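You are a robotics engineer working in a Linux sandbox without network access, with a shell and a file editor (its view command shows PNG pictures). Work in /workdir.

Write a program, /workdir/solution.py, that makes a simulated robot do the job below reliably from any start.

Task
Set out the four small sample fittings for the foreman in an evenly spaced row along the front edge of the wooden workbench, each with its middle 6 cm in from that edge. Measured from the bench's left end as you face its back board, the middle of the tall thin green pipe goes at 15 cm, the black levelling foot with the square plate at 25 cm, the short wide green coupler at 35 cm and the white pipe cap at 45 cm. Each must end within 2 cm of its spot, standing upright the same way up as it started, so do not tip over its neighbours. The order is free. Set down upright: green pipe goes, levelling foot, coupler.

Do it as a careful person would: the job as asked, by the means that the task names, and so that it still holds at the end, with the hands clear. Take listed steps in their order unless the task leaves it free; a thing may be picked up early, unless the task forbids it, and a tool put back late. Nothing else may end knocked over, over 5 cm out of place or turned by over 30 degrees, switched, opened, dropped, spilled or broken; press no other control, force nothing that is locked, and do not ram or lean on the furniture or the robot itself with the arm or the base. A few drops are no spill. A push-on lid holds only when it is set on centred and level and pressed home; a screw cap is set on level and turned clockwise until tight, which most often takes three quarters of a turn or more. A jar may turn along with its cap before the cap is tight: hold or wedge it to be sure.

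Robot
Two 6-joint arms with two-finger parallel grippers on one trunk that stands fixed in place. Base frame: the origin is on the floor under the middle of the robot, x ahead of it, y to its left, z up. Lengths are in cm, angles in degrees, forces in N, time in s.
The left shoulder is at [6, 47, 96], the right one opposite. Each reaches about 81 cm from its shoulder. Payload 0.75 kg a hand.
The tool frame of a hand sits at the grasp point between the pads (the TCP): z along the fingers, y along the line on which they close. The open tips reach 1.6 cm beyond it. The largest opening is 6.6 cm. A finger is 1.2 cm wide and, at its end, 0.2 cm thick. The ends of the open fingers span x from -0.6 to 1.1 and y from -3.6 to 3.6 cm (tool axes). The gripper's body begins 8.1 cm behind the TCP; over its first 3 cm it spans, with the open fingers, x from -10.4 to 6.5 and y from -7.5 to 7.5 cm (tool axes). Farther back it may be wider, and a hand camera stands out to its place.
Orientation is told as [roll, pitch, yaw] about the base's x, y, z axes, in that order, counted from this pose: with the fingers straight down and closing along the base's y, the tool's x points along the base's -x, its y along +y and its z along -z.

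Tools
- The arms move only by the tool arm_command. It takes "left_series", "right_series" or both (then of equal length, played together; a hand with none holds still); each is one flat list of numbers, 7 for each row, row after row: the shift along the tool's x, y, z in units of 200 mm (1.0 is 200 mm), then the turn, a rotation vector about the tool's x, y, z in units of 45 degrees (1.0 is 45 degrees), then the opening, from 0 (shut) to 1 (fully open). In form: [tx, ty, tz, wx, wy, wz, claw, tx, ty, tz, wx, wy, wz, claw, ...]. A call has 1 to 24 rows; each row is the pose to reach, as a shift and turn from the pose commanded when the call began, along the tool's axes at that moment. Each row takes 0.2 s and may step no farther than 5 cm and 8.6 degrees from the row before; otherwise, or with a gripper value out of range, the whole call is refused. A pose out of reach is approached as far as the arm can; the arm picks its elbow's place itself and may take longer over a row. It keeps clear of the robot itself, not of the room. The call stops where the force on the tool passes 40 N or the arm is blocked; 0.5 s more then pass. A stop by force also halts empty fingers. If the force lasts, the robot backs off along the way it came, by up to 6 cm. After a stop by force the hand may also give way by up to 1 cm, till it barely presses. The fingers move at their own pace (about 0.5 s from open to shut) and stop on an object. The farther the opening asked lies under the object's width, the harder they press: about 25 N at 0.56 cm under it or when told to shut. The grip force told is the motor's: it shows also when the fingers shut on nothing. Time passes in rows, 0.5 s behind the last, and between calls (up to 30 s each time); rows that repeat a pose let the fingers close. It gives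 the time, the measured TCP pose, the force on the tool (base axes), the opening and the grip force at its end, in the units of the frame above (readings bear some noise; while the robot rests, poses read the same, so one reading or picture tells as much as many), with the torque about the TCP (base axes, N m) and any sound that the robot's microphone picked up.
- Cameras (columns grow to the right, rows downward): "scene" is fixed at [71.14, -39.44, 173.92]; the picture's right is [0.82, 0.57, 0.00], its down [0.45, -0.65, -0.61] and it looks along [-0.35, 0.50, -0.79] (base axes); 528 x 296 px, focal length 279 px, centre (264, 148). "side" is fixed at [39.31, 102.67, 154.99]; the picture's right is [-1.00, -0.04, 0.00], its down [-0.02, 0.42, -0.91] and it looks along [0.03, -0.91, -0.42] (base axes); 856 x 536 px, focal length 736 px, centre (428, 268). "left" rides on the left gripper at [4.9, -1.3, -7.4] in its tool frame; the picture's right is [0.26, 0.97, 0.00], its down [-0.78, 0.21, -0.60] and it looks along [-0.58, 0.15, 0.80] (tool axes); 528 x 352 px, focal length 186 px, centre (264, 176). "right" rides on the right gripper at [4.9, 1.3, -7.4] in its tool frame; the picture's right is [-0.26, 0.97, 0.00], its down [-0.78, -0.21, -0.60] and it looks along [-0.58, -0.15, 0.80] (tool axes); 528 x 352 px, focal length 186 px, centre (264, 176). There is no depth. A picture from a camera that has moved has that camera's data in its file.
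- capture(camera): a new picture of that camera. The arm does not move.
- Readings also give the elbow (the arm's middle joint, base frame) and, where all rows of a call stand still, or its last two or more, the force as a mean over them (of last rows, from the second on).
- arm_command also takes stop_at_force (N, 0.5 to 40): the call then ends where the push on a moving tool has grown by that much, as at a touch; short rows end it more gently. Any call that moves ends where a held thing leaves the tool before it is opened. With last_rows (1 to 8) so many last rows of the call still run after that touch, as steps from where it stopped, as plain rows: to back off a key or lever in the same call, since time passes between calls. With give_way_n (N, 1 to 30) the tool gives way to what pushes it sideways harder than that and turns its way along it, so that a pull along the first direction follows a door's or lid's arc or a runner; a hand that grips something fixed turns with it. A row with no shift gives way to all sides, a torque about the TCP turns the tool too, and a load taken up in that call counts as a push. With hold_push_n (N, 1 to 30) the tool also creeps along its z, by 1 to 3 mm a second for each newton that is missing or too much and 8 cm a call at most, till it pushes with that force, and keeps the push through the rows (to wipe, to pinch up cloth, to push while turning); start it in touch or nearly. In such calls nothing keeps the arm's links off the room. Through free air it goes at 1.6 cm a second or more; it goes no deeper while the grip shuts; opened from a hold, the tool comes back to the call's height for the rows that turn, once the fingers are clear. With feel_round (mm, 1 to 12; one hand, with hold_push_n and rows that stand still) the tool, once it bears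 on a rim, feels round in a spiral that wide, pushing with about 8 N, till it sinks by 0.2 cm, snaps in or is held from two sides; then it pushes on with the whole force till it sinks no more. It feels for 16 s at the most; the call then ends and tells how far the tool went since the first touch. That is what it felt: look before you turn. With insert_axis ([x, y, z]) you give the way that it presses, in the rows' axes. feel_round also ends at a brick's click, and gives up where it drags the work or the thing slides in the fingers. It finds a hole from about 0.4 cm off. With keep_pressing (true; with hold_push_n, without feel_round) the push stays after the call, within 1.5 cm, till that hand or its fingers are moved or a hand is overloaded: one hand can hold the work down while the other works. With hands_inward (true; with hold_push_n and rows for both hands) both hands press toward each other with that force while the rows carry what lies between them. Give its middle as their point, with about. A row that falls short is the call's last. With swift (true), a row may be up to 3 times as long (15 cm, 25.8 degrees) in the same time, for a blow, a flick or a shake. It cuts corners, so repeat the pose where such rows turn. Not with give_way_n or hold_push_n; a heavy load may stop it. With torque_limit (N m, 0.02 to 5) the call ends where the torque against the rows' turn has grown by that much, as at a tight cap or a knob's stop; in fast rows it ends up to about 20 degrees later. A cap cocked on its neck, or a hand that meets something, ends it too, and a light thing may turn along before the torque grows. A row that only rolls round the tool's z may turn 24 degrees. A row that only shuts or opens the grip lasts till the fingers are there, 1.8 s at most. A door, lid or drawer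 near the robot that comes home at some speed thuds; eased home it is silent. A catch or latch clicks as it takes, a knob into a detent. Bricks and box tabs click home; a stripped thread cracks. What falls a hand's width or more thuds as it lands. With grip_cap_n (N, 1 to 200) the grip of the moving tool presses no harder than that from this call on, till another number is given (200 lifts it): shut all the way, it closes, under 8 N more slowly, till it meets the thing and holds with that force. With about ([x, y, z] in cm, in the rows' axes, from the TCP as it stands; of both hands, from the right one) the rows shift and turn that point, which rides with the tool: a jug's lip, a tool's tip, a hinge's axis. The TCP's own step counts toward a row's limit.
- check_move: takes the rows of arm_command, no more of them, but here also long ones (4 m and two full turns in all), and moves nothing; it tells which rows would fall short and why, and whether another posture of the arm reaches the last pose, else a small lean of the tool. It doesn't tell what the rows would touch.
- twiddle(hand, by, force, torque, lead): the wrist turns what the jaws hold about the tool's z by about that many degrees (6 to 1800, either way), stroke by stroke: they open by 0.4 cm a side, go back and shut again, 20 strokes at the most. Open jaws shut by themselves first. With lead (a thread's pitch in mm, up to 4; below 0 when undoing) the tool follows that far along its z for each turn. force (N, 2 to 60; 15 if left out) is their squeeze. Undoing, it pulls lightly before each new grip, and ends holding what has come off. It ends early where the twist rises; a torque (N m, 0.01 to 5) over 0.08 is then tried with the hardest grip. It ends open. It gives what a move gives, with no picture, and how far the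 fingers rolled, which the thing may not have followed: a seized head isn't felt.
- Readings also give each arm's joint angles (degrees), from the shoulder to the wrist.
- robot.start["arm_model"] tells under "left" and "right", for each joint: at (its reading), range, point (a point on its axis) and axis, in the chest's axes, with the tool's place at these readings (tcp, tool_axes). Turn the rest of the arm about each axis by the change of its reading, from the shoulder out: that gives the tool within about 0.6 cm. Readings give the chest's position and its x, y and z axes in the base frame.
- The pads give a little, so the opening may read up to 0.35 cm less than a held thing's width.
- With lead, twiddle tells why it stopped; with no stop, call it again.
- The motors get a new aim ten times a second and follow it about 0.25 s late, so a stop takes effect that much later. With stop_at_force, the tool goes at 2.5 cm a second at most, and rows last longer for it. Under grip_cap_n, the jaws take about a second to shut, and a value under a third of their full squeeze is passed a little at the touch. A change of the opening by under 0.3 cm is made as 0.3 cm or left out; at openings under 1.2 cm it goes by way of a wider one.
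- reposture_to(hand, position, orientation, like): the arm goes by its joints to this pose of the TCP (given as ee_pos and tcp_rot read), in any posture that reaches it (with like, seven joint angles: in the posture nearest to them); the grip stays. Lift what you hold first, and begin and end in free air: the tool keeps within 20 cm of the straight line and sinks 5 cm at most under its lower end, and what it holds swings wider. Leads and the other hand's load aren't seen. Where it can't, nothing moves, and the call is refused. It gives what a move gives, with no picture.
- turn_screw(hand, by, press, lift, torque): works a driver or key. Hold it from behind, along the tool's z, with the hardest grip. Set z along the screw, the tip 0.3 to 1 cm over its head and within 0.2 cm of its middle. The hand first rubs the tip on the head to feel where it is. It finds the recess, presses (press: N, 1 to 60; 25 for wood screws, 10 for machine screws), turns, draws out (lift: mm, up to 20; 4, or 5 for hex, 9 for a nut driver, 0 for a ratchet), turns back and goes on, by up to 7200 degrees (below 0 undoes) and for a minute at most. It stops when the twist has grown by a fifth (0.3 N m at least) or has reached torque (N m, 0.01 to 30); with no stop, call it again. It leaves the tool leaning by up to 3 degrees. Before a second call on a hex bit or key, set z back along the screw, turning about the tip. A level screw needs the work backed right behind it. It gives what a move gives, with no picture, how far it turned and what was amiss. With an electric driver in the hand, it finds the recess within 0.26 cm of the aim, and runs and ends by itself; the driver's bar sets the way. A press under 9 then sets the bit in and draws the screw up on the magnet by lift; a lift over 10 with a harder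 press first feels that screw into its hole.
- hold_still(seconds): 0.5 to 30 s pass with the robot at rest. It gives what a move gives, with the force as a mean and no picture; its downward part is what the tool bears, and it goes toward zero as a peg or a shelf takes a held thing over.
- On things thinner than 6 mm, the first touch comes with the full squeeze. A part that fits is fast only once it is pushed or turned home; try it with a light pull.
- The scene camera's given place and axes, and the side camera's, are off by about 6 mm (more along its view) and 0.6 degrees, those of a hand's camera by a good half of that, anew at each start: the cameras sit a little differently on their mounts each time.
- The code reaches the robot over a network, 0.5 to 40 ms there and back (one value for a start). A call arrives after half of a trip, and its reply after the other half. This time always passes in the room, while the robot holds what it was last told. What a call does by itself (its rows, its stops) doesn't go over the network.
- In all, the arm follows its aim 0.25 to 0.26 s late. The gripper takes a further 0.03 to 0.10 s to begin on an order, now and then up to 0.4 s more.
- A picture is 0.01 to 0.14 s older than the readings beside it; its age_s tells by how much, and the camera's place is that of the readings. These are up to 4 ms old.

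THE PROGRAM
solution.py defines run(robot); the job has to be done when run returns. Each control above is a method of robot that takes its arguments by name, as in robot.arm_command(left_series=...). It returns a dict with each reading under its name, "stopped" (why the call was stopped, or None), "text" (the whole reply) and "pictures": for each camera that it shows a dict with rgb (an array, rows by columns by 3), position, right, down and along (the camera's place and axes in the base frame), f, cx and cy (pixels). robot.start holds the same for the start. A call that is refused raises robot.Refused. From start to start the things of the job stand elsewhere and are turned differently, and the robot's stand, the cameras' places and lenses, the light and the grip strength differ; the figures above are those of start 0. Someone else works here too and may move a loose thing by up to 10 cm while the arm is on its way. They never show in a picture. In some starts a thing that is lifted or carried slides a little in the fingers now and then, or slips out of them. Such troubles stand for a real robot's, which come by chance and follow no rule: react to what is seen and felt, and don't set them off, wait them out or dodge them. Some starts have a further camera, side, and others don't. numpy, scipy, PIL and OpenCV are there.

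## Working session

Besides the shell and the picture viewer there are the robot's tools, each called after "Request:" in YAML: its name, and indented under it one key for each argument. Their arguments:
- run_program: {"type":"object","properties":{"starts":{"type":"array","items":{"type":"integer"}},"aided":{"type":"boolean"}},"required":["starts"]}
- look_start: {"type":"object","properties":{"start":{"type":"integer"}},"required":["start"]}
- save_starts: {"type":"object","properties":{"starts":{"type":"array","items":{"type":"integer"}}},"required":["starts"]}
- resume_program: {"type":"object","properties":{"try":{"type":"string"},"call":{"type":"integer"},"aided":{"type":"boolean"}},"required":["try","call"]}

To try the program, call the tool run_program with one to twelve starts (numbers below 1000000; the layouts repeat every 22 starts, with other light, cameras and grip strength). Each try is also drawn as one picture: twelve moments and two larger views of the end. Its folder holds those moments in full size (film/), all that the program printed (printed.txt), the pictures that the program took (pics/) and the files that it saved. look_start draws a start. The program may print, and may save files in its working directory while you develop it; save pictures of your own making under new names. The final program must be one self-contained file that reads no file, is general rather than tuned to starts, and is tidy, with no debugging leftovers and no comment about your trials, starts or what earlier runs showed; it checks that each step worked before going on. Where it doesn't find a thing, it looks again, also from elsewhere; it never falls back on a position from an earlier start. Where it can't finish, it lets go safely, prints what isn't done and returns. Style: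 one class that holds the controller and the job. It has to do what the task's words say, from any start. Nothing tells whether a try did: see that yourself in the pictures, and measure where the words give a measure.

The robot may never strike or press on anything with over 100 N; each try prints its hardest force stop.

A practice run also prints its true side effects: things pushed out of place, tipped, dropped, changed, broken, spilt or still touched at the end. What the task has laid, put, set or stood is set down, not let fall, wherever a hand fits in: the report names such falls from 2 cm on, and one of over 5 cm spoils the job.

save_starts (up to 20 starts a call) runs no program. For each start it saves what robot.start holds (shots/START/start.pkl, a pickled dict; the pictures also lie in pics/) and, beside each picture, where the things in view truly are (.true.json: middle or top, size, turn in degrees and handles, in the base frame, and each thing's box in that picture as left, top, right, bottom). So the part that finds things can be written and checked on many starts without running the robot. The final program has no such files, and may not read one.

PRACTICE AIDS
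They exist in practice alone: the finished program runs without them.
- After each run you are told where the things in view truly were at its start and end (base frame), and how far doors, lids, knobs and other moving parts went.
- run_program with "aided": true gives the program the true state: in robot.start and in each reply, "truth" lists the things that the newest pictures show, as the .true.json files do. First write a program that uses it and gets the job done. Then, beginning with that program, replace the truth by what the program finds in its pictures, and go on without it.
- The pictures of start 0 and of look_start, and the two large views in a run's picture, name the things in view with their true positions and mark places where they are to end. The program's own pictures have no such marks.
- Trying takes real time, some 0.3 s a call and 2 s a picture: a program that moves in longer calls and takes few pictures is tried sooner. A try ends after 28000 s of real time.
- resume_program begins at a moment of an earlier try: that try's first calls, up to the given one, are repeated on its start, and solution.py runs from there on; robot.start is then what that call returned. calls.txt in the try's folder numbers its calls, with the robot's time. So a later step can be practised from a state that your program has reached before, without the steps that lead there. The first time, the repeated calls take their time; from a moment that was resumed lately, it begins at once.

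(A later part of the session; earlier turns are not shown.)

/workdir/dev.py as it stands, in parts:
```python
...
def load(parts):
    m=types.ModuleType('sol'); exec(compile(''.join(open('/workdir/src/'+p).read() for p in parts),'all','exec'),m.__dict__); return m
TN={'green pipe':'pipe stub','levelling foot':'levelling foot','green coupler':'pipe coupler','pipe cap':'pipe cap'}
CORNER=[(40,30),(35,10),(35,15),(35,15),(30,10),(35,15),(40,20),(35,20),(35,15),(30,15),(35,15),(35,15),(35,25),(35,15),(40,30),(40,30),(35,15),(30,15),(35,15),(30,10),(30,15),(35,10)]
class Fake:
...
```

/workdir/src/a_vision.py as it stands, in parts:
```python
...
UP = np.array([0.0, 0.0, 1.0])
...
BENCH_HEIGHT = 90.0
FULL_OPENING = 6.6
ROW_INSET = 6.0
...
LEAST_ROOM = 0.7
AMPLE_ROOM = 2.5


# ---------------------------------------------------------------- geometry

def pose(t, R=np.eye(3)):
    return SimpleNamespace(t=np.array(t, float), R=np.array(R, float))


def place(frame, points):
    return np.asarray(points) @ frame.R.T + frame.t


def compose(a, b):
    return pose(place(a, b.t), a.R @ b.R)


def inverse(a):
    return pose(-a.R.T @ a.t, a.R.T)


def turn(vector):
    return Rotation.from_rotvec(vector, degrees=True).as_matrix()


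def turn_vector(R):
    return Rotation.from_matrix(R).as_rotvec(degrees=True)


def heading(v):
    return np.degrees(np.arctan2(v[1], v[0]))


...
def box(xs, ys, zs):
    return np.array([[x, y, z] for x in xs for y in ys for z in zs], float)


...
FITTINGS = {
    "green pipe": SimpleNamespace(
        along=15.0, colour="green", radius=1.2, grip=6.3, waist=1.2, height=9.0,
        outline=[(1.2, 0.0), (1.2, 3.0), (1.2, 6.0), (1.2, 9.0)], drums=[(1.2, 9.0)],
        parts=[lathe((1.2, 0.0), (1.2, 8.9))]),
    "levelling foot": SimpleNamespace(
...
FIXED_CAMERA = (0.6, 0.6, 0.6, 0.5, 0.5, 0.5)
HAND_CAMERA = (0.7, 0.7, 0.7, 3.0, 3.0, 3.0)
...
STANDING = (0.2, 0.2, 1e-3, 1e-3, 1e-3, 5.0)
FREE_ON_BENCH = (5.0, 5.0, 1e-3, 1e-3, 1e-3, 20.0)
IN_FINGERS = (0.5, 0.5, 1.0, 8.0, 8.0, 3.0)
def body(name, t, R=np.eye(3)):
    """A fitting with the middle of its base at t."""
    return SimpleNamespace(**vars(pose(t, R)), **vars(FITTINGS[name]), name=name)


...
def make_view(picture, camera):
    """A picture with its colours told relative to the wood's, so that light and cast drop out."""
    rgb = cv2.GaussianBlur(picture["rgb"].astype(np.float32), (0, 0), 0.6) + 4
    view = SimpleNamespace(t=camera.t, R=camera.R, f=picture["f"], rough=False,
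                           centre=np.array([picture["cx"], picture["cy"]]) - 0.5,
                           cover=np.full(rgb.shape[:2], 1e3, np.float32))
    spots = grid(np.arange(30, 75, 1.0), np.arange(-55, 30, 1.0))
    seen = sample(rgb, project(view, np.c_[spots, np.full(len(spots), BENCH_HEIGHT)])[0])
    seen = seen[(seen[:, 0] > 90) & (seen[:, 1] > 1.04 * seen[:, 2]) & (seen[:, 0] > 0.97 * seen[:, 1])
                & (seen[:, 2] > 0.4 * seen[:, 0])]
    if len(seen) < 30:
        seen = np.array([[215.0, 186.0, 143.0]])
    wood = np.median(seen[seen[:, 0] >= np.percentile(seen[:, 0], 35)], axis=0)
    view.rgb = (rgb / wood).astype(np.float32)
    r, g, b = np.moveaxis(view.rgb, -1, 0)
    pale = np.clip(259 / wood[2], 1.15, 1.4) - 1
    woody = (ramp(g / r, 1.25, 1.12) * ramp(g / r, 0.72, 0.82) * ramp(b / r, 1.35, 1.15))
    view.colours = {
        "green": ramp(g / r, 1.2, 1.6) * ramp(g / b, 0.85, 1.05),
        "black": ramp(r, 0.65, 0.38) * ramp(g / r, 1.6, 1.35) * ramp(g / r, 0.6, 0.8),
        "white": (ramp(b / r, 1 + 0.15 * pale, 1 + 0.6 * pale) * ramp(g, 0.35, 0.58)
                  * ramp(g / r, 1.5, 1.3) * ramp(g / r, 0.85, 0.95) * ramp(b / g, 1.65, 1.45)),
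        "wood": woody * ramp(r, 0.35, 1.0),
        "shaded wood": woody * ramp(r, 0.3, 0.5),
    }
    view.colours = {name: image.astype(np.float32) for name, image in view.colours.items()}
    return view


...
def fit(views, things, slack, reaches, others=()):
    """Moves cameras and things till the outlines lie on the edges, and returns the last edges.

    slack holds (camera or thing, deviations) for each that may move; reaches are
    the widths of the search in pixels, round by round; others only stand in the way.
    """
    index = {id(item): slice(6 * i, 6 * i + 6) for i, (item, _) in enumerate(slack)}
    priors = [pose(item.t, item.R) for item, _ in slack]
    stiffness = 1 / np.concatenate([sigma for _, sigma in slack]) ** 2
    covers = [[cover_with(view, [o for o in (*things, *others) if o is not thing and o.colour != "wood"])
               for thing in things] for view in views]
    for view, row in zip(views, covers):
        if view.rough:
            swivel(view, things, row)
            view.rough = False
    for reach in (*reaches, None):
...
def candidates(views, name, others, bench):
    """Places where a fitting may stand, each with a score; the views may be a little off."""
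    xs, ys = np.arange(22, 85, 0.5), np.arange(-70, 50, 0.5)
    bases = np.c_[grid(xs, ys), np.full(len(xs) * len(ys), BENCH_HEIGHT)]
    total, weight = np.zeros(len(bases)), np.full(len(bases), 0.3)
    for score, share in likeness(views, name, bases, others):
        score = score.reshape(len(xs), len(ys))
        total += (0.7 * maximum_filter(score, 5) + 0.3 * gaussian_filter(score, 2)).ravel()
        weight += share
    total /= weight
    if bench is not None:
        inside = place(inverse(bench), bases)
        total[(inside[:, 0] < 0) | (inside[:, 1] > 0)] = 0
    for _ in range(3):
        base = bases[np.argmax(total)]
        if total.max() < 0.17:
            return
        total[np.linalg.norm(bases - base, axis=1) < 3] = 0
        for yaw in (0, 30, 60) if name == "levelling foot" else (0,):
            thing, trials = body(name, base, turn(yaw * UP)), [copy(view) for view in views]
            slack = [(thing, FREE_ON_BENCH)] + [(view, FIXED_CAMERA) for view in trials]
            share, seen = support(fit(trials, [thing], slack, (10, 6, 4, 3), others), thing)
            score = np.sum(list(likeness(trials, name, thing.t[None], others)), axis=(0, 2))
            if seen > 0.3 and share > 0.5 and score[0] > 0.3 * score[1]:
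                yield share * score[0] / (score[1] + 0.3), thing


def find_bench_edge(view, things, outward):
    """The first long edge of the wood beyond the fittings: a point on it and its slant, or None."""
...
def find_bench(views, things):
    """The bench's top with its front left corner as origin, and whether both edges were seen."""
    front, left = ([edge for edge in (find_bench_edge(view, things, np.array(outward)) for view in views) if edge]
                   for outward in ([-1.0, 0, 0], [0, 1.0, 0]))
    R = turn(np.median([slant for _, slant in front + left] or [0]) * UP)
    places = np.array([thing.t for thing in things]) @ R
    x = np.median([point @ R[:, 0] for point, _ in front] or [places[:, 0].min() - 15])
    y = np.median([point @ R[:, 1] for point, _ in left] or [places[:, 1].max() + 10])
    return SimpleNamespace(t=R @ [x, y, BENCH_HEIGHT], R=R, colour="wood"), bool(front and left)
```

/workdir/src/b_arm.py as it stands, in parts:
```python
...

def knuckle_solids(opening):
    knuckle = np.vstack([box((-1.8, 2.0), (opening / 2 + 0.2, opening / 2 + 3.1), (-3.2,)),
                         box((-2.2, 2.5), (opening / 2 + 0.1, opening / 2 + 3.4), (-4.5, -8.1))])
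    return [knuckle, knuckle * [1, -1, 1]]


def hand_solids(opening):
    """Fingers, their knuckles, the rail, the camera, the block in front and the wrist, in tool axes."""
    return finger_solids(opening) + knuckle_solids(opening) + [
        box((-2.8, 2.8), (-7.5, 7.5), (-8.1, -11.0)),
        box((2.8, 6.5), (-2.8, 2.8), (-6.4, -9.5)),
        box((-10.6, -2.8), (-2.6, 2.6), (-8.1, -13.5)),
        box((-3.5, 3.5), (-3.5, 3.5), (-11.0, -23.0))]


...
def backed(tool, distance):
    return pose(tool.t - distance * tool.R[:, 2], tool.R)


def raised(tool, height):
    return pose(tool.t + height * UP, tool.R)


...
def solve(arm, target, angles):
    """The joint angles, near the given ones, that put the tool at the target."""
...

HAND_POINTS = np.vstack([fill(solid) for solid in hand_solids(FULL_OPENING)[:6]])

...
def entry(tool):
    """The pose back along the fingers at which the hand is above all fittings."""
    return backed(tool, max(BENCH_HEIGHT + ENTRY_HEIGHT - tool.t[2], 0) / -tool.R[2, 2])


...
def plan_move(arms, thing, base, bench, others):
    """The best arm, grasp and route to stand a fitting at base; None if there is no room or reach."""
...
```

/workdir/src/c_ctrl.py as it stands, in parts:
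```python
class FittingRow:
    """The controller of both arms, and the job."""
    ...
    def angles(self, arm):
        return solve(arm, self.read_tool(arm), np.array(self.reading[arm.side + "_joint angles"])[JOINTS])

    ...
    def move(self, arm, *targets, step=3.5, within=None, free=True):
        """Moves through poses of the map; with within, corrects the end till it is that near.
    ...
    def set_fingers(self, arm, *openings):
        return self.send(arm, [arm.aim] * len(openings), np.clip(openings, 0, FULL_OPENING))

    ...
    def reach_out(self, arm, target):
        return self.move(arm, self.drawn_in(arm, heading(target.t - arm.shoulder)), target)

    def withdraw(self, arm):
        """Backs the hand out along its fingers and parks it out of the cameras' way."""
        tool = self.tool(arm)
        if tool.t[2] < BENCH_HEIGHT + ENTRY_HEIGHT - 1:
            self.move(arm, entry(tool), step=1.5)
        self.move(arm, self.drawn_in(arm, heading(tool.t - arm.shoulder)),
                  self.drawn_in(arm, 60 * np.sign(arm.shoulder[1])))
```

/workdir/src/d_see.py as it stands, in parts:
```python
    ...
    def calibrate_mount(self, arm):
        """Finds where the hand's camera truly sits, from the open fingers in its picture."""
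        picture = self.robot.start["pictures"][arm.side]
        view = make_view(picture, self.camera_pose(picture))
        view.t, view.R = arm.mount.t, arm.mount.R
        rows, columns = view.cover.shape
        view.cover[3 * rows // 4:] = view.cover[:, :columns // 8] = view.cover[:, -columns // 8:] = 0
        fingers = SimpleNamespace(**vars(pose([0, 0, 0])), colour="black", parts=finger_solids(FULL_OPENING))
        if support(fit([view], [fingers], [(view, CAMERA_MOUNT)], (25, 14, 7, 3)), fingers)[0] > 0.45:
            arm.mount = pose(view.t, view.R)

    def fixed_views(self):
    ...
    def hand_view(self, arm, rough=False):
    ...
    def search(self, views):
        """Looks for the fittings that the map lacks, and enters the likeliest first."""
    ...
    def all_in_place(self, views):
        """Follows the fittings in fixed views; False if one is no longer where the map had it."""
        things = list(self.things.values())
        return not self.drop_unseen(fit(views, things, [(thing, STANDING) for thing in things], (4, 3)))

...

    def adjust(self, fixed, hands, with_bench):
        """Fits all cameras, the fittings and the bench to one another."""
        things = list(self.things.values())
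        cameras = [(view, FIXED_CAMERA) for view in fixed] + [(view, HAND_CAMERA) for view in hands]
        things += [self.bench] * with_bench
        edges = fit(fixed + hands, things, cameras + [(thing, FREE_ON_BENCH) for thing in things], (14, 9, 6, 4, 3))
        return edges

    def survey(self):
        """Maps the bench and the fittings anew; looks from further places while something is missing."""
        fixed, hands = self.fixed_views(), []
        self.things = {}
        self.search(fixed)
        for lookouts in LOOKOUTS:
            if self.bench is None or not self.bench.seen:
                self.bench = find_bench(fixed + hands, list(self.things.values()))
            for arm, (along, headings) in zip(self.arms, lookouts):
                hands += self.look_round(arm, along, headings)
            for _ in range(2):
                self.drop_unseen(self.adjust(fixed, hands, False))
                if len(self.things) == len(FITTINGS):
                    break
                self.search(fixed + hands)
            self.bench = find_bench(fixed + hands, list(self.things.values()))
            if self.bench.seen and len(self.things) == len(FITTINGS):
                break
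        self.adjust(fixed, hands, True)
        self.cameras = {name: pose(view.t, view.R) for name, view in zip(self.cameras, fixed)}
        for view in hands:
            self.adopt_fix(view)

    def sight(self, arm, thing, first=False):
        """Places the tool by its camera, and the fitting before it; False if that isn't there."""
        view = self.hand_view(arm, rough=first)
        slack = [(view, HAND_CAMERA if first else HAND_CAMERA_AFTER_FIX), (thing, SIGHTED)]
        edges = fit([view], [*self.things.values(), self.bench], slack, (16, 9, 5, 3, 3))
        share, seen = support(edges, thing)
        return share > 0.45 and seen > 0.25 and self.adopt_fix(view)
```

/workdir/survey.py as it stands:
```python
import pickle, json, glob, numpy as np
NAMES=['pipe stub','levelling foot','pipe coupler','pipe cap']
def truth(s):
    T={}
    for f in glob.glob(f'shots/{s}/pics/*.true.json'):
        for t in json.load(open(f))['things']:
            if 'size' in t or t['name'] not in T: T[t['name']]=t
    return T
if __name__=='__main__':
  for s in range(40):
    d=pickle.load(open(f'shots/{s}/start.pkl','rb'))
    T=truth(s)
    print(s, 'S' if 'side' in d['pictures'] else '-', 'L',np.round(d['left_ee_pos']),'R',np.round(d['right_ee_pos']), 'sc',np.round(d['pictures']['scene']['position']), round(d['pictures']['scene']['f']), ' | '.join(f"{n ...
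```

```bash
cd /workdir && python3 - <<'EOF'
p='src/a_vision.py'; s=open(p).read()
s=s.replace('''view = SimpleNamespace(t=camera.t, R=camera.R, f=picture["f"], rough=False,''','''view = SimpleNamespace(t=camera.t, R=camera.R, given=camera, f=picture["f"], rough=False,''')
s=s.replace('''priors = [pose(item.t, item.R) for item, _ in slack]''','''priors = [getattr(item, "given", pose(item.t, item.R)) for item, _ in slack]''')
s=s.replace('''FREE_ON_BENCH = (5.0''','''SIGHTED = (0.5, 0.5, 1e-3, 1e-3, 1e-3, 10.0)
FREE_ON_BENCH = (5.0''')
s=s.replace('''    """The bench's top with its front left corner as origin, and whether both edges were seen."""
    front, left = ([edge for edge in (find_bench_edge(view, things, np.array(outward)) for view in views) if edge]
                   for outward in ([-1.0, 0, 0], [0, 1.0, 0]))
''','''    """The bench's top, from its front left corner; an edge that isn't seen is guessed, to look there."""
    things = things or [body("pipe cap", [50, 0, BENCH_HEIGHT])]
    front, left = ([edge for edge in (find_bench_edge(view, things, np.array(outward)) for view in views) if edge]
                   for outward in ([-1.0, 0, 0], [0, 1.0, 0]))
''').replace('''colour="wood"), bool(front and left)''','''colour="wood", seen=bool(front and left))''')
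s=s.replace("    if bench is not None:\n        inside","    if bench is not None and bench.seen:\n        inside")
s=s.replace('''AMPLE_ROOM = 2.5
''','''AMPLE_ROOM = 2.5
GOOD_ENOUGH = 0.9
TOLERANCE = 2.0

# Round by round, for the left and the right hand: a place along the front edge, and headings to look in.
LOOKOUTS = [((3, (-65, -25)), (54, (15, 55))),
            ((14, (-5, -50, -90)), (36, (0, 45, 90))),
            ((-6, (-80, -40)), (62, (40, 0, -25)))]
''')
open(p,'w').write(s)
p='src/d_see.py'; s=open(p).read()
s=s.replace("view.t, view.R = arm.mount.t, arm.mount.R","view.t, view.R, view.given = arm.mount.t, arm.mount.R, arm.mount")
a=s.index('    def adjust'); b=s.index('    def survey')
s=s[:a]+'''    def adjust(self, fixed, hands, bench=()):
        """Fits all cameras, the fittings and, if given, the bench to one another."""
        things = [*self.things.values(), *bench]
        for view in hands:
            fit([view], things, [(view, HAND_CAMERA)], (16, 9, 5))
        slack = ([(view, FIXED_CAMERA) for view in fixed] + [(view, HAND_CAMERA) for view in hands]
                 + [(thing, FREE_ON_BENCH) for thing in things])
        return fit(fixed + hands, things, slack, (12, 8, 5, 3, 3))

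'''+s[b:]
s=s.replace("self.adjust(fixed, hands, False)","self.adjust(fixed, hands)").replace("self.adjust(fixed, hands, True)","self.adjust(fixed, hands, [self.bench])")
open(p,'w').write(s)
EOF
cat > src/e_job.py <<'EOF'

    def refresh(self):
        """Brings the map up to date with the arms parked."""
        views = self.fixed_views()
        self.all_in_place(views)
        if len(self.things) < len(FITTINGS):
            self.search(views)
            if len(self.things) < len(FITTINGS) or not self.all_in_place(views):
                self.survey()

    # ------------------------------------------------------------ handling

    def approach(self, plan):
        """Brings the open fingers round the fitting, looking on the way; False if things have changed."""
        arm, thing, planned = plan.arm, plan.thing, plan.thing.t.copy()

        def grasp():
            return pose(thing.t + thing.grip * UP, plan.take.R)

        if not (self.reach_out(arm, entry(grasp())) and self.all_in_place(self.fixed_views())
                and self.sight(arm, thing, first=True)):
            return False
        for distance in (7.0, 3.6):
            if not (self.move(arm, backed(grasp(), distance), step=1.2, within=0.3) and self.sight(arm, thing)):
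                return False
        if not self.all_in_place(self.fixed_views()) or np.linalg.norm(thing.t - planned) > 1.5:
            return False
        if not (self.sight(arm, thing) and self.move(arm, backed(grasp(), 3.0), step=0.6, within=0.15)
                and self.move(arm, grasp(), step=0.5, free=False)):
            return False
        return np.linalg.norm(self.tool(arm).t - grasp().t) < 0.7

    def holds(self, arm, thing):
        return abs(self.reading[arm.side + "_grip_width"] - (2 * thing.waist - 0.15)) < 0.5

    def grip(self, arm, thing):
        """Closes the fingers gently; False unless they hold the fitting by its full width."""
        width = 2 * thing.waist
        self.set_fingers(arm, width + 0.6, width + 0.3, width, width - 0.3, width - 1.1, width - 1.1)
        if not self.holds(arm, thing):
            return False
        hold = compose(inverse(self.tool(arm)), thing)
        centre = place(hold, thing.grip * UP) * [1, 0, 1]
        R = turn(turn_vector(Rotation.align_vectors(hold.R[:, 2] * [1, 0, 1], hold.R[:, 2])[0].as_matrix())) @ hold.R
        arm.load = SimpleNamespace(thing=thing, hold=pose(centre - thing.grip * R[:, 2], R))
        return True

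    def follow_load(self, arm):
        carried = compose(self.tool(arm), arm.load.hold)
        arm.load.thing.t, arm.load.thing.R = carried.t, carried.R

    def check_load(self, arm):
        """Sees how the fitting now sits in the fingers; False if they have lost it."""
        thing = arm.load.thing
        self.follow_load(arm)
        if not self.holds(arm, thing):
            return False
        view = self.hand_view(arm)
        if support(fit([view], [thing], [(thing, IN_FINGERS)], (20, 12, 6, 3, 3)), thing)[0] > 0.5:
            arm.load.hold = compose(inverse(self.tool(arm)), thing)
        return True

    def standing_pose(self, arm, base, R):
        """The tool's pose, turned as nearly as can be like R, that stands its load upright at base."""
        R = Rotation.align_vectors(UP, R @ arm.load.hold.R[:, 2])[0].as_matrix() @ R
        return pose(base - R @ arm.load.hold.t, R)

    def carry(self, plan):
        """Takes the load low over the bench to its place; False if it is lost or the arm is stopped."""
        arm, tool = plan.arm, self.tool(plan.arm)
        lifted = raised(tool, plan.stops[0].t[2] - plan.take.t[2])
        if not (self.move(arm, lifted, step=0.6, within=0.6) and self.check_load(arm)):
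            return False
        return self.move(arm, *plan.stops[1:], step=1.1) and self.check_load(arm)

    def set_down(self, arm, base, R):
        """Lowers the load in small steps till the bench bears it."""
        target = self.standing_pose(arm, base, R)
        if not self.move(arm, raised(target, 1.2), step=0.6, within=0.3):
            return
        for height in np.arange(0.9, -2.0, -0.3):
            if not self.move(arm, raised(target, height), free=False):
                return
            if self.tool(arm).t[2] > target.t[2] + height + 0.5:
                self.move(arm, self.tool(arm), free=False)
                return

    def let_go(self, arm):
        """Opens the fingers gradually, and enters their load in the map where they left it."""
        if arm.load is not None:
            thing = arm.load.thing
            self.follow_load(arm)
            thing.t, thing.R = np.r_[thing.t[:2], BENCH_HEIGHT], turn(heading(thing.R[:, 0]) * UP)
            arm.load = None
        width = self.reading[arm.side + "_grip_width"]
        self.set_fingers(arm, width, width + 0.4, width + 0.8, width + 1.6, FULL_OPENING, FULL_OPENING)

    def transfer(self, plan):
        """Moves one fitting and parks the arm, whatever comes of it."""
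        arm, thing = plan.arm, plan.thing
        if self.approach(plan):
            self.tries[thing.name] += 1
            if self.grip(arm, thing):
                if self.carry(plan):
                    self.set_down(arm, plan.base, plan.leave.R)
                elif self.holds(arm, thing):
                    self.follow_load(arm)
                    self.set_down(arm, np.r_[thing.t[:2], BENCH_HEIGHT], self.tool(arm).R)
            self.let_go(arm)
            if self.move(arm, backed(self.tool(arm), 6.0), step=0.6):
                self.sight(arm, thing)
        self.withdraw(arm)

    # ------------------------------------------------------------ the job

    def spot(self, thing):
        return place(self.bench, [ROW_INSET, -thing.along, 0])

    def miss(self, thing):
        return np.linalg.norm(thing.t - self.spot(thing))

    def plan_for(self, thing, base):
        others = [other for other in self.things.values() if other is not thing]
        return plan_move(self.arms, thing, base, self.bench, others)

    def next_plan(self, pending):
        """The easiest move of a fitting to its spot; failing that, one that takes a fitting out of the way."""
        plans = [plan for plan in (self.plan_for(thing, self.spot(thing)) for thing in pending) if plan]
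        if plans:
            return min(plans, key=lambda plan: plan.cost + self.tries[plan.thing.name])
        lay_bys = place(self.bench, [[x, -y, 0] for x in (7, 14, 18) for y in range(6, 58, 4)])
        for thing in sorted(pending, key=lambda thing: self.tries[thing.name]):
            taken = [self.spot(other) for other in self.things.values() if other is not thing] + [thing.t]
            free = [base for base in lay_bys if np.linalg.norm(taken - base, axis=1).min() > 8]
            for base in sorted(free, key=lambda base: np.linalg.norm(base - self.spot(thing)))[:12]:
                plan = self.plan_for(thing, base)
                if plan:
                    return plan
        return None

    def set_out(self):
        """Moves fittings till a fresh survey shows them all on their spots, or nothing more can be done."""
        self.survey()
        fresh = True
        for _ in range(24):
            if not self.bench.seen:
                return
            pending = [thing for thing in self.things.values()
                       if self.miss(thing) > GOOD_ENOUGH + 0.2 * min(self.tries[thing.name], 3)]
            plan = self.next_plan(pending)
            if plan:
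                self.transfer(plan)
                self.refresh()
            elif fresh:
                return
            else:
                self.survey()
            fresh = not plan

    def report(self):
        for name in FITTINGS:
            if self.bench is None or not self.bench.seen:
                print(f"Not done: the {name}; the bench's edges were not found.")
            elif name not in self.things:
                print(f"Not done: the {name} was not found standing on the bench.")
            else:
                miss = self.miss(self.things[name])
                print(f"{'Done' if miss < TOLERANCE else 'Not done'}: the {name} is {miss:.1f} cm from its spot.")

    def run(self):
        try:
            for arm in self.arms:
                self.calibrate_mount(arm)
                self.withdraw(arm)
            self.set_out()
        except self.robot.Refused as refusal:
            print("A call was refused:", refusal)
        self.report()


def run(robot):
    FittingRow(robot).run()
EOF
cat > src/x_debug.py <<'EOF'


# ======== development only
import pickle, time, traceback
_LOG = []; _F = open('dbg.txt', 'w'); _TN = {'green pipe':'pipe stub','levelling foot':'levelling foot','green coupler':'pipe coupler','pipe cap':'pipe cap'}
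np.set_printoptions(precision=2, suppress=True, linewidth=200)
class _Spy:
    def __init__(s, r): s.r = r; s.start = r.start; s.Refused = r.Refused; s.n = 0; s.truth = {}
    def __getattr__(s, name):
        def call(**k):
            out = getattr(s.r, name)(**k); s.n += 1
            for t in out.get('truth') or []: s.truth[t['name']] = t
            _LOG.append((name, k, out))
            if out.get('stopped'): print(s.n, 'STOP', out['stopped'][:90]); print(s.n, 'STOP', out['text'], file=_F)
            elif name == 'arm_command' and 'sound' in out['text']: print(s.n, 'SOUND', out['text'], file=_F)
            return out
        return call
_MOVES = []
def _wrap(name, show):
    f = getattr(FittingRow, name)
    def g(self, *a, **k):
        r = f(self, *a, **k)
        print(self.robot.n, f"{self.reading['time_s']:.0f}s", name, show(self, r, *a, **k), file=_F, flush=True)
        return r
    setattr(FittingRow, name, g)
def _map(self, *a, **k):
    out = '' if self.bench is None else f'bench {self.bench.t[:2]} {self.bench.seen} '
    for n, t in self.things.items():
        tr = self.robot.truth.get(_TN[n])
        out += f" {n[-4:]} {place(inverse(self.bench), t.t)[:2] if self.bench else t.t}" + (f" e{t.t[:2] - tr['centre'][:2]}" if tr else '')
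    return out
def _move(self, r, arm, *t, **k):
    e = self.tool(arm)
    return f"{arm.side[0]} {r} to {t[-1].t} err {e.t - t[-1].t} {np.round(turn_vector(e.R @ t[-1].R.T), 1)} F {self.reading[arm.side + '_wrist_force']} w {self.reading[arm.side + '_grip_width']}"
_send = FittingRow.send
def _send2(self, arm, aims, op):
    q0 = self.angles(arm); r = _send(self, arm, aims, op); q = self.angles(arm)
    _MOVES.append(dict(side=arm.side, q0=q0, q=q, aim=solve(arm, arm.aim, q), way=arm.way.copy(), sag=arm.sag.copy(), load=arm.load and arm.load.thing.name, tool=self.tool(arm).t, n=self.robot.n, ok=r))
    return r
FittingRow.send = _send2
_support = support; _last = []
def support(edges, thing):
    r = _support(edges, thing); _last.append((getattr(thing, 'name', 'x')[-4:], round(r[0], 2), round(r[1], 2))); del _last[:-4]; return r
_wrap('move', _move); _wrap('survey', _map); _wrap('refresh', _map); _wrap('search', _map)
_wrap('all_in_place', lambda s, r, *a: f'{r} {_last}')
_wrap('sight', lambda s, r, arm, thing, **k: f'{r} {_last[-1]} shift {arm.shift} twist {np.round(turn_vector(arm.twist), 1)} at {thing.t[:2]} true {s.robot.truth.get(_TN[thing.name], {}).get("centre")}')
_wrap('grip', lambda s, r, arm, thing: f"{r} w {s.reading[arm.side + '_grip_width']} f {s.reading[arm.side + '_gripper_force']} hold {arm.load and (arm.load.hold.t, arm.load.hold.R[:, 2])}")
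_wrap('check_load', lambda s, r, arm: f"{r} {_last[-1]} w {s.reading[arm.side + '_grip_width']} hold {arm.load.hold.t} {arm.load.hold.R[:, 2]} base {arm.load.thing.t} true {[s.robot.truth.get(_TN[arm.load.thing.name], {}).get(k) for k in ('centre', 'tilt')]}")
_wrap('approach', lambda s, r, p: str(r))
_wrap('next_plan', lambda s, p, *a: p and f'{p.thing.name} {p.arm.side} tilt {np.degrees(np.arccos(-p.take.R[2, 2])):.0f} cost {p.cost:.1f} stops {[x.t for x in p.stops]}')
def run(robot):
    spy = _Spy(robot); j = FittingRow(spy)
    if globals().get('NO_SIDE'): j.cameras.pop('side', None)
    try: j.run()
    except Exception: traceback.print_exc(); traceback.print_exc(file=_F)
    pickle.dump((robot.start, _LOG, _MOVES), open('log.pkl', 'wb')); _F.close()
EOF
cat > build.sh <<'EOF'
#!/bin/bash
cd /workdir
cat src/a_vision.py src/b_arm.py src/c_ctrl.py src/d_see.py src/e_job.py > solution.py
if [ "$1" != final ]; then cat src/x_debug.py >> solution.py; fi
if [ "$1" = noside ]; then echo "NO_SIDE = True" >> solution.py; fi
python3 -m py_compile solution.py
EOF
chmod +x build.sh; ./build.sh
cat > tplan.py <<'EOF'
from dev import *
from survey import truth
S=load(['a_vision.py','b_arm.py','c_ctrl.py','d_see.py','e_job.py'])
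rng=np.random.default_rng(0)
jit=len(sys.argv)>1
for rep in range(int(sys.argv[1]) if jit else 1):
  for s in range(22):
    d=pickle.load(open(f'shots/{s}/start.pkl','rb')); T={**truth(s+22),**truth(s)}; C=CORNER[s]
    j=S.FittingRow(Fake(d)); j.bench=S.SimpleNamespace(t=np.array([*C,90.]),R=np.eye(3),seen=True,colour='wood')
    j.things={n:S.body(n,[*T[k]['centre'][:2],90]) for n,k in TN.items()}
    if jit:
        t=list(j.things.values())[rng.integers(4)]
        while True:
            a=rng.uniform(0,6.3); p=t.t+rng.uniform(4,10)*np.array([np.cos(a),np.sin(a),0])
            if 4<p[0]-C[0]<28 and p[1]<C[1]-3 and all(o is t or np.linalg.norm(o.t-p)>o.radius+t.radius+1 for o in j.things.values()): t.t=p; break
    out=f'{s} '; t0=time.time(); worst=0;n=0
    for _ in range(9):
        pend=[t for t in j.things.values() if j.miss(t)>1]
        if not pend: break
        p=j.next_plan(pend); n+=1
        if not p: out+=f' STUCK {[(t.name,t.t[:2]-C) for t in pend]}'; worst=99; break
        az=lambda T:S.heading(T.R[:,2])-S.heading(T.t-p.arm.shoulder)
        out+=f" | {p.thing.name[-4:]} {p.arm.side[0]} t{np.degrees(np.arccos(-p.take.R[2,2])):.0f} y{az(p.take):.0f},{az(p.leave):.0f} c{p.cost:.1f} n{len(p.stops)} h{p.stops[0].t[2]-p.take.t[2]:.0f}"+(' PARK' if np.linalg.norm(p.base-j.spot(p.thing))>.1 else '')
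        p.thing.t=p.base; j.tries[p.thing.name]+=1; worst=max(worst,p.cost)
    if not jit or worst>3 or n>4: print(out,f'{time.time()-t0:.1f}s',flush=True)
EOF
python3 tplan.py
```

```text
Traceback (most recent call last):
  File "/workdir/tplan.py", line 3, in <module>
    S=load(['a_vision.py','b_arm.py','c_ctrl.py','d_see.py','e_job.py'])
  File "/workdir/dev.py", line 4, in load
    m=types.ModuleType('sol'); exec(compile(''.join(open('/workdir/src/'+p).read() for p in parts),'all','exec'),m.__dict__); return m
                               ~~~~^^^^^^^^^^^^^^^^^^^^^^^^^^^^^^^^^^^^^^^^^^^^^^^^^^^^^^^^^^^^^^^^^^^^^^^^^^^^^^^^^^^^^^^^^
  File "all", line 526, in <module>
  File "all", line 519, in fill
ValueError: cannot reshape array of size 36 into shape (2,2,2,3)
```

```bash
cd /workdir && python3 - <<'EOF'
p='src/b_arm.py'; s=open(p).read()
a=s.index('def knuckle_solids'); b=s.index('def hand_solids')
s=s[:a]+'''def knuckle_solids(opening):
    span = opening / 2 + 0.1, opening / 2 + 3.4
    front = np.vstack([box((-1.8, 2.0), (span[0], span[1] - 0.3), (-3.2,)), box((-2.2, 2.5), span, (-4.5,))])
    back = box((-2.2, 2.5), span, (-4.5, -8.1))
    return [front, back, front * [1, -1, 1], back * [1, -1, 1]]


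'''+s[b:]
s=s.replace("hand_solids(FULL_OPENING)[:6]","hand_solids(FULL_OPENING)[:-2]")
open(p,'w').write(s)
EOF
./build.sh; python3 tplan.py
```

```text
0  | pipe l t30 y0,0 c0.0 n2 h2 |  cap r t30 y0,0 c0.2 n2 h2 | foot r t35 y0,0 c0.3 n2 h2 | pler r t25 y-0,0 c1.1 n2 h2 0.2s
1  | pipe l t30 y0,0 c0.0 n2 h2 | foot r t30 y0,0 c0.0 n2 h2 |  cap r t30 y0,0 c0.0 n2 h2 | pler r t25 y0,20 c0.9 n2 h2 0.2s
2  | pipe l t30 y0,-0 c0.0 n2 h2 | foot r t30 y0,0 c0.0 n2 h2 | pler r t30 y0,0 c0.0 n3 h2 |  cap r t30 y0,0 c0.0 n2 h2 0.1s
3  | pipe l t30 y0,-0 c0.0 n2 h2 | foot r t30 y0,0 c0.0 n2 h2 |  cap r t30 y0,0 c0.0 n2 h2 | pler r t25 y-20,10 c1.6 n3 h2 0.2s
4  | pipe l t30 y0,0 c0.0 n2 h2 | foot r t30 y0,-0 c0.0 n2 h2 | pler r t30 y0,0 c0.0 n2 h2 |  cap r t30 y0,0 c0.0 n3 h2 0.1s
5  | foot r t30 y0,0 c0.0 n2 h2 | pipe l t35 y0,0 c0.3 n2 h2 | pler r t30 y10,0 c0.3 n3 h2 |  cap r t30 y0,0 c0.0 n2 h2 0.3s
6  | pipe l t30 y0,0 c0.0 n2 h2 | foot r t30 y0,0 c0.0 n2 h2 | pler r t30 y-0,0 c0.0 n2 h2 |  cap r t30 y-0,0 c0.0 n2 h2 0.1s
7  | pipe l t30 y0,-0 c0.0 n2 h2 | foot r t30 y0,0 c0.0 n2 h2 | pler r t30 y0,0 c0.0 n2 h2 |  cap r t30 y-0,-0 c0.0 n3 h2 0.2s
8  | pipe l t30 y0,0 c0.0 n2 h2 | foot r t30 y0,0 c0.0 n2 h2 |  cap r t30 y-0,-0 c0.0 n2 h2 | pler r t25 y-0,10 c1.1 n2 h2 0.3s
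9  | pipe l t30 y0,0 c0.0 n2 h2 | foot r t30 y0,0 c0.0 n2 h2 | pler r t30 y0,0 c0.0 n3 h2 |  cap r t30 y50,0 c1.3 n3 h2 0.4s
10  | pler r t30 y0,0 c0.0 n2 h2 |  cap r t30 y0,-0 c0.0 n3 h2 | foot l t35 y-0,0 c0.3 n2 h2 | pipe l t40 y-0,0 c0.7 n2 h2 0.5s
11  | pipe l t30 y-0,0 c0.0 n2 h2 | foot r t30 y0,-0 c0.0 n2 h2 | pler r t30 y0,-0 c0.0 n2 h2 |  cap r t30 y10,0 c0.4 n3 h2 0.3s
12  | pipe l t30 y0,0 c0.0 n2 h2 | foot r t30 y0,0 c0.0 n2 h2 |  cap r t30 y-50,-35 c2.5 n3 h2 | pler r t25 y-50,0 c2.6 n3 h2 0.7s
13  | pipe l t30 y0,-0 c0.0 n2 h2 | foot r t30 y0,0 c0.0 n2 h2 |  cap r t30 y0,0 c0.0 n2 h2 | pler r t25 y0,10 c1.1 n2 h2 0.5s
14  | pipe l t30 y0,0 c0.0 n2 h2 | foot r t35 y0,0 c0.3 n2 h2 |  cap r t30 y-0,0 c0.0 n2 h2 | pler r t25 y-0,-0 c1.2 n3 h2 0.2s
15  | pipe l t30 y0,0 c0.0 n2 h2 |  cap r t30 y0,0 c0.0 n2 h2 | foot r t35 y0,0 c0.3 n2 h2 | pler r t25 y0,0 c1.2 n3 h2 0.2s
16  | pipe l t30 y0,0 c0.0 n2 h2 | foot r t30 y0,0 c0.0 n2 h2 |  cap r t30 y0,0 c0.0 n2 h2 | pler r t25 y0,10 c1.1 n2 h2 0.3s
17  | pipe l t30 y0,-0 c0.0 n2 h2 | foot r t30 y0,0 c0.0 n2 h2 | pler r t30 y0,0 c0.0 n2 h2 |  cap r t30 y0,-0 c0.0 n2 h2 0.1s
18  | pipe l t30 y0,0 c0.0 n2 h2 | foot r t30 y0,0 c0.0 n2 h2 | pler r t30 y0,0 c0.0 n2 h2 |  cap r t30 y-0,0 c0.0 n3 h2 0.2s
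19  |  cap r t30 y-0,0 c0.0 n2 h2 | pipe r t30 y-10,0 c0.3 n2 h2 | foot r t30 y0,0 c0.0 n2 h2 | pler r t25 y-0,20 c1.1 n3 h2 0.4s
20  | pipe l t30 y-0,0 c0.0 n2 h2 | foot r t30 y0,0 c0.0 n2 h2 | pler r t30 y0,0 c0.0 n2 h2 |  cap r t30 y0,0 c0.0 n2 h2 0.1s
21  | pipe l t30 y-0,0 c0.0 n2 h2 | foot r t30 y-0,0 c0.0 n2 h2 |  cap r t30 y0,0 c0.0 n2 h2 | pler r t25 y0,20 c0.9 n2 h2 0.3s
```

Request:
run_program:
  starts: [0,1]
  aided: true

```text
start 0: the program ran to its end; ended at 247 s after 179 calls; force stops 0; side effects: none; picture: runs/007_start0/film.png
truly, at the start (base frame, cm): pipe stub middle [63.4, 17.6, 94.5], turned -90.0 degrees; levelling foot middle [48.4, -2.9, 93.7], turned -127.0 degrees; pipe coupler middle [59.0, -19.0, 92.1], turned 10.0 degrees; pipe cap middle [48.1, -12.4, 91.8], turned 58.0 degrees
truly, at the end (base frame, cm): pipe stub middle [46.3, 14.9, 94.5], turned -100.0 degrees; framing bench top top [83.0, -90.0, 90.0], turned -90.0 degrees; levelling foot middle [46.3, 5.4, 93.7], turned -121.0 degrees; pipe coupler middle [46.6, -4.1, 92.1], turned 21.0 degrees; pipe cap middle [46.2, -14.7, 91.8], turned 46.0 degrees
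truly, parts that move: laser distance meter clear button slides from 0 (shut) to 4 (open) mm: -0 at the start, -0 to -0 on the way, -0 at the end; laser distance meter measure button slides from 0 (shut) to 4 (open) mm: -0 at the start, -0 to -0 on the way, -0 at the end; laser level switch turns from 0 (shut) to 50 (open) degrees: -0 at the start, -0 to -0 on the way, -0 at the end; moisture meter power button slides from 0 (shut) to 4 (open) mm: -0 at the start, -0 to -0 on the way, -0 at the end; drill driver chuck turns from 0 (shut) to 360 (open) degrees: -0 at the start, -0 to -0 on the way, -0 at the end; drill driver trigger slides from 0 (shut) to 8 (open) mm: -0 at the start, -0 to -0 on the way, -0 at the end; drill driver battery latch turns from 0 (shut) to 50 (open) degrees: 0 at the start, 0 to 0 on the way, 0 at the end; drill driver direction switch slides from 0 (shut) to 12 (open) mm: 0 at the start, 0 to 0 on the way, 0 at the end
Done: the green pipe is 0.4 cm from its spot.
Done: the levelling foot is 0.5 cm from its spot.
Done: the green coupler is 1.0 cm from its spot.
Done: the pipe cap is 0.3 cm from its spot.

start 1: the program ran to its end; ended at 248 s after 186 calls; force stops 0; side effects: none; picture: runs/007_start1/film.png
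truly, at the start (base frame, cm): pipe stub middle [44.3, 3.9, 94.5], turned -151.0 degrees; levelling foot middle [45.6, -17.4, 93.7], turned 132.0 degrees; pipe coupler middle [61.2, -40.2, 92.1], turned -54.0 degrees; pipe cap middle [56.5, -23.9, 91.8], turned -19.0 degrees; drill driver chuck middle [66.9, -49.0, 111.7], turned to -0.0 degrees (shut 0.0, open 360.0); laser distance meter clear button middle [66.2, -13.6, 93.3], slid to -0.0 (shut 0.0, open 0.4)
truly, at the end (base frame, cm): pipe stub middle [41.1, -5.3, 94.5], turned -158.0 degrees; levelling foot middle [41.2, -14.7, 93.7], turned 138.0 degrees; pipe coupler middle [41.6, -24.7, 92.1], turned -11.0 degrees; pipe cap middle [41.0, -34.4, 91.8], turned -24.0 degrees
truly, parts that move: drill driver chuck turns from 0 (shut) to 360 (open) degrees: -0 at the start, -0 to -0 on the way, -0 at the end; laser distance meter clear button slides from 0 (shut) to 4 (open) mm: -0 at the start, -0 to -0 on the way, -0 at the end; laser distance meter measure button slides from 0 (shut) to 4 (open) mm: -0 at the start, -0 to -0 on the way, -0 at the end; laser level switch turns from 0 (shut) to 50 (open) degrees: -0 at the start, -0 to -0 on the way, -0 at the end; drill driver trigger slides from 0 (shut) to 8 (open) mm: -0 at the start, -0 to -0 on the way, -0 at the end; drill driver direction switch slides from 0 (shut) to 12 (open) mm: 0 at the start, 0 to 0 on the way, 0 at the end; drill driver battery latch turns from 0 (shut) to 50 (open) degrees: 0 at the start, 0 to 0 on the way, 0 at the end; moisture meter power button slides from 0 (shut) to 4 (open) mm: -0 at the start, -0 to -0 on the way, -0 at the end
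Done: the green pipe is 0.5 cm from its spot.
Done: the levelling foot is 0.2 cm from its spot.
Done: the green coupler is 0.6 cm from its spot.
Done: the pipe cap is 0.2 cm from its spot.
```

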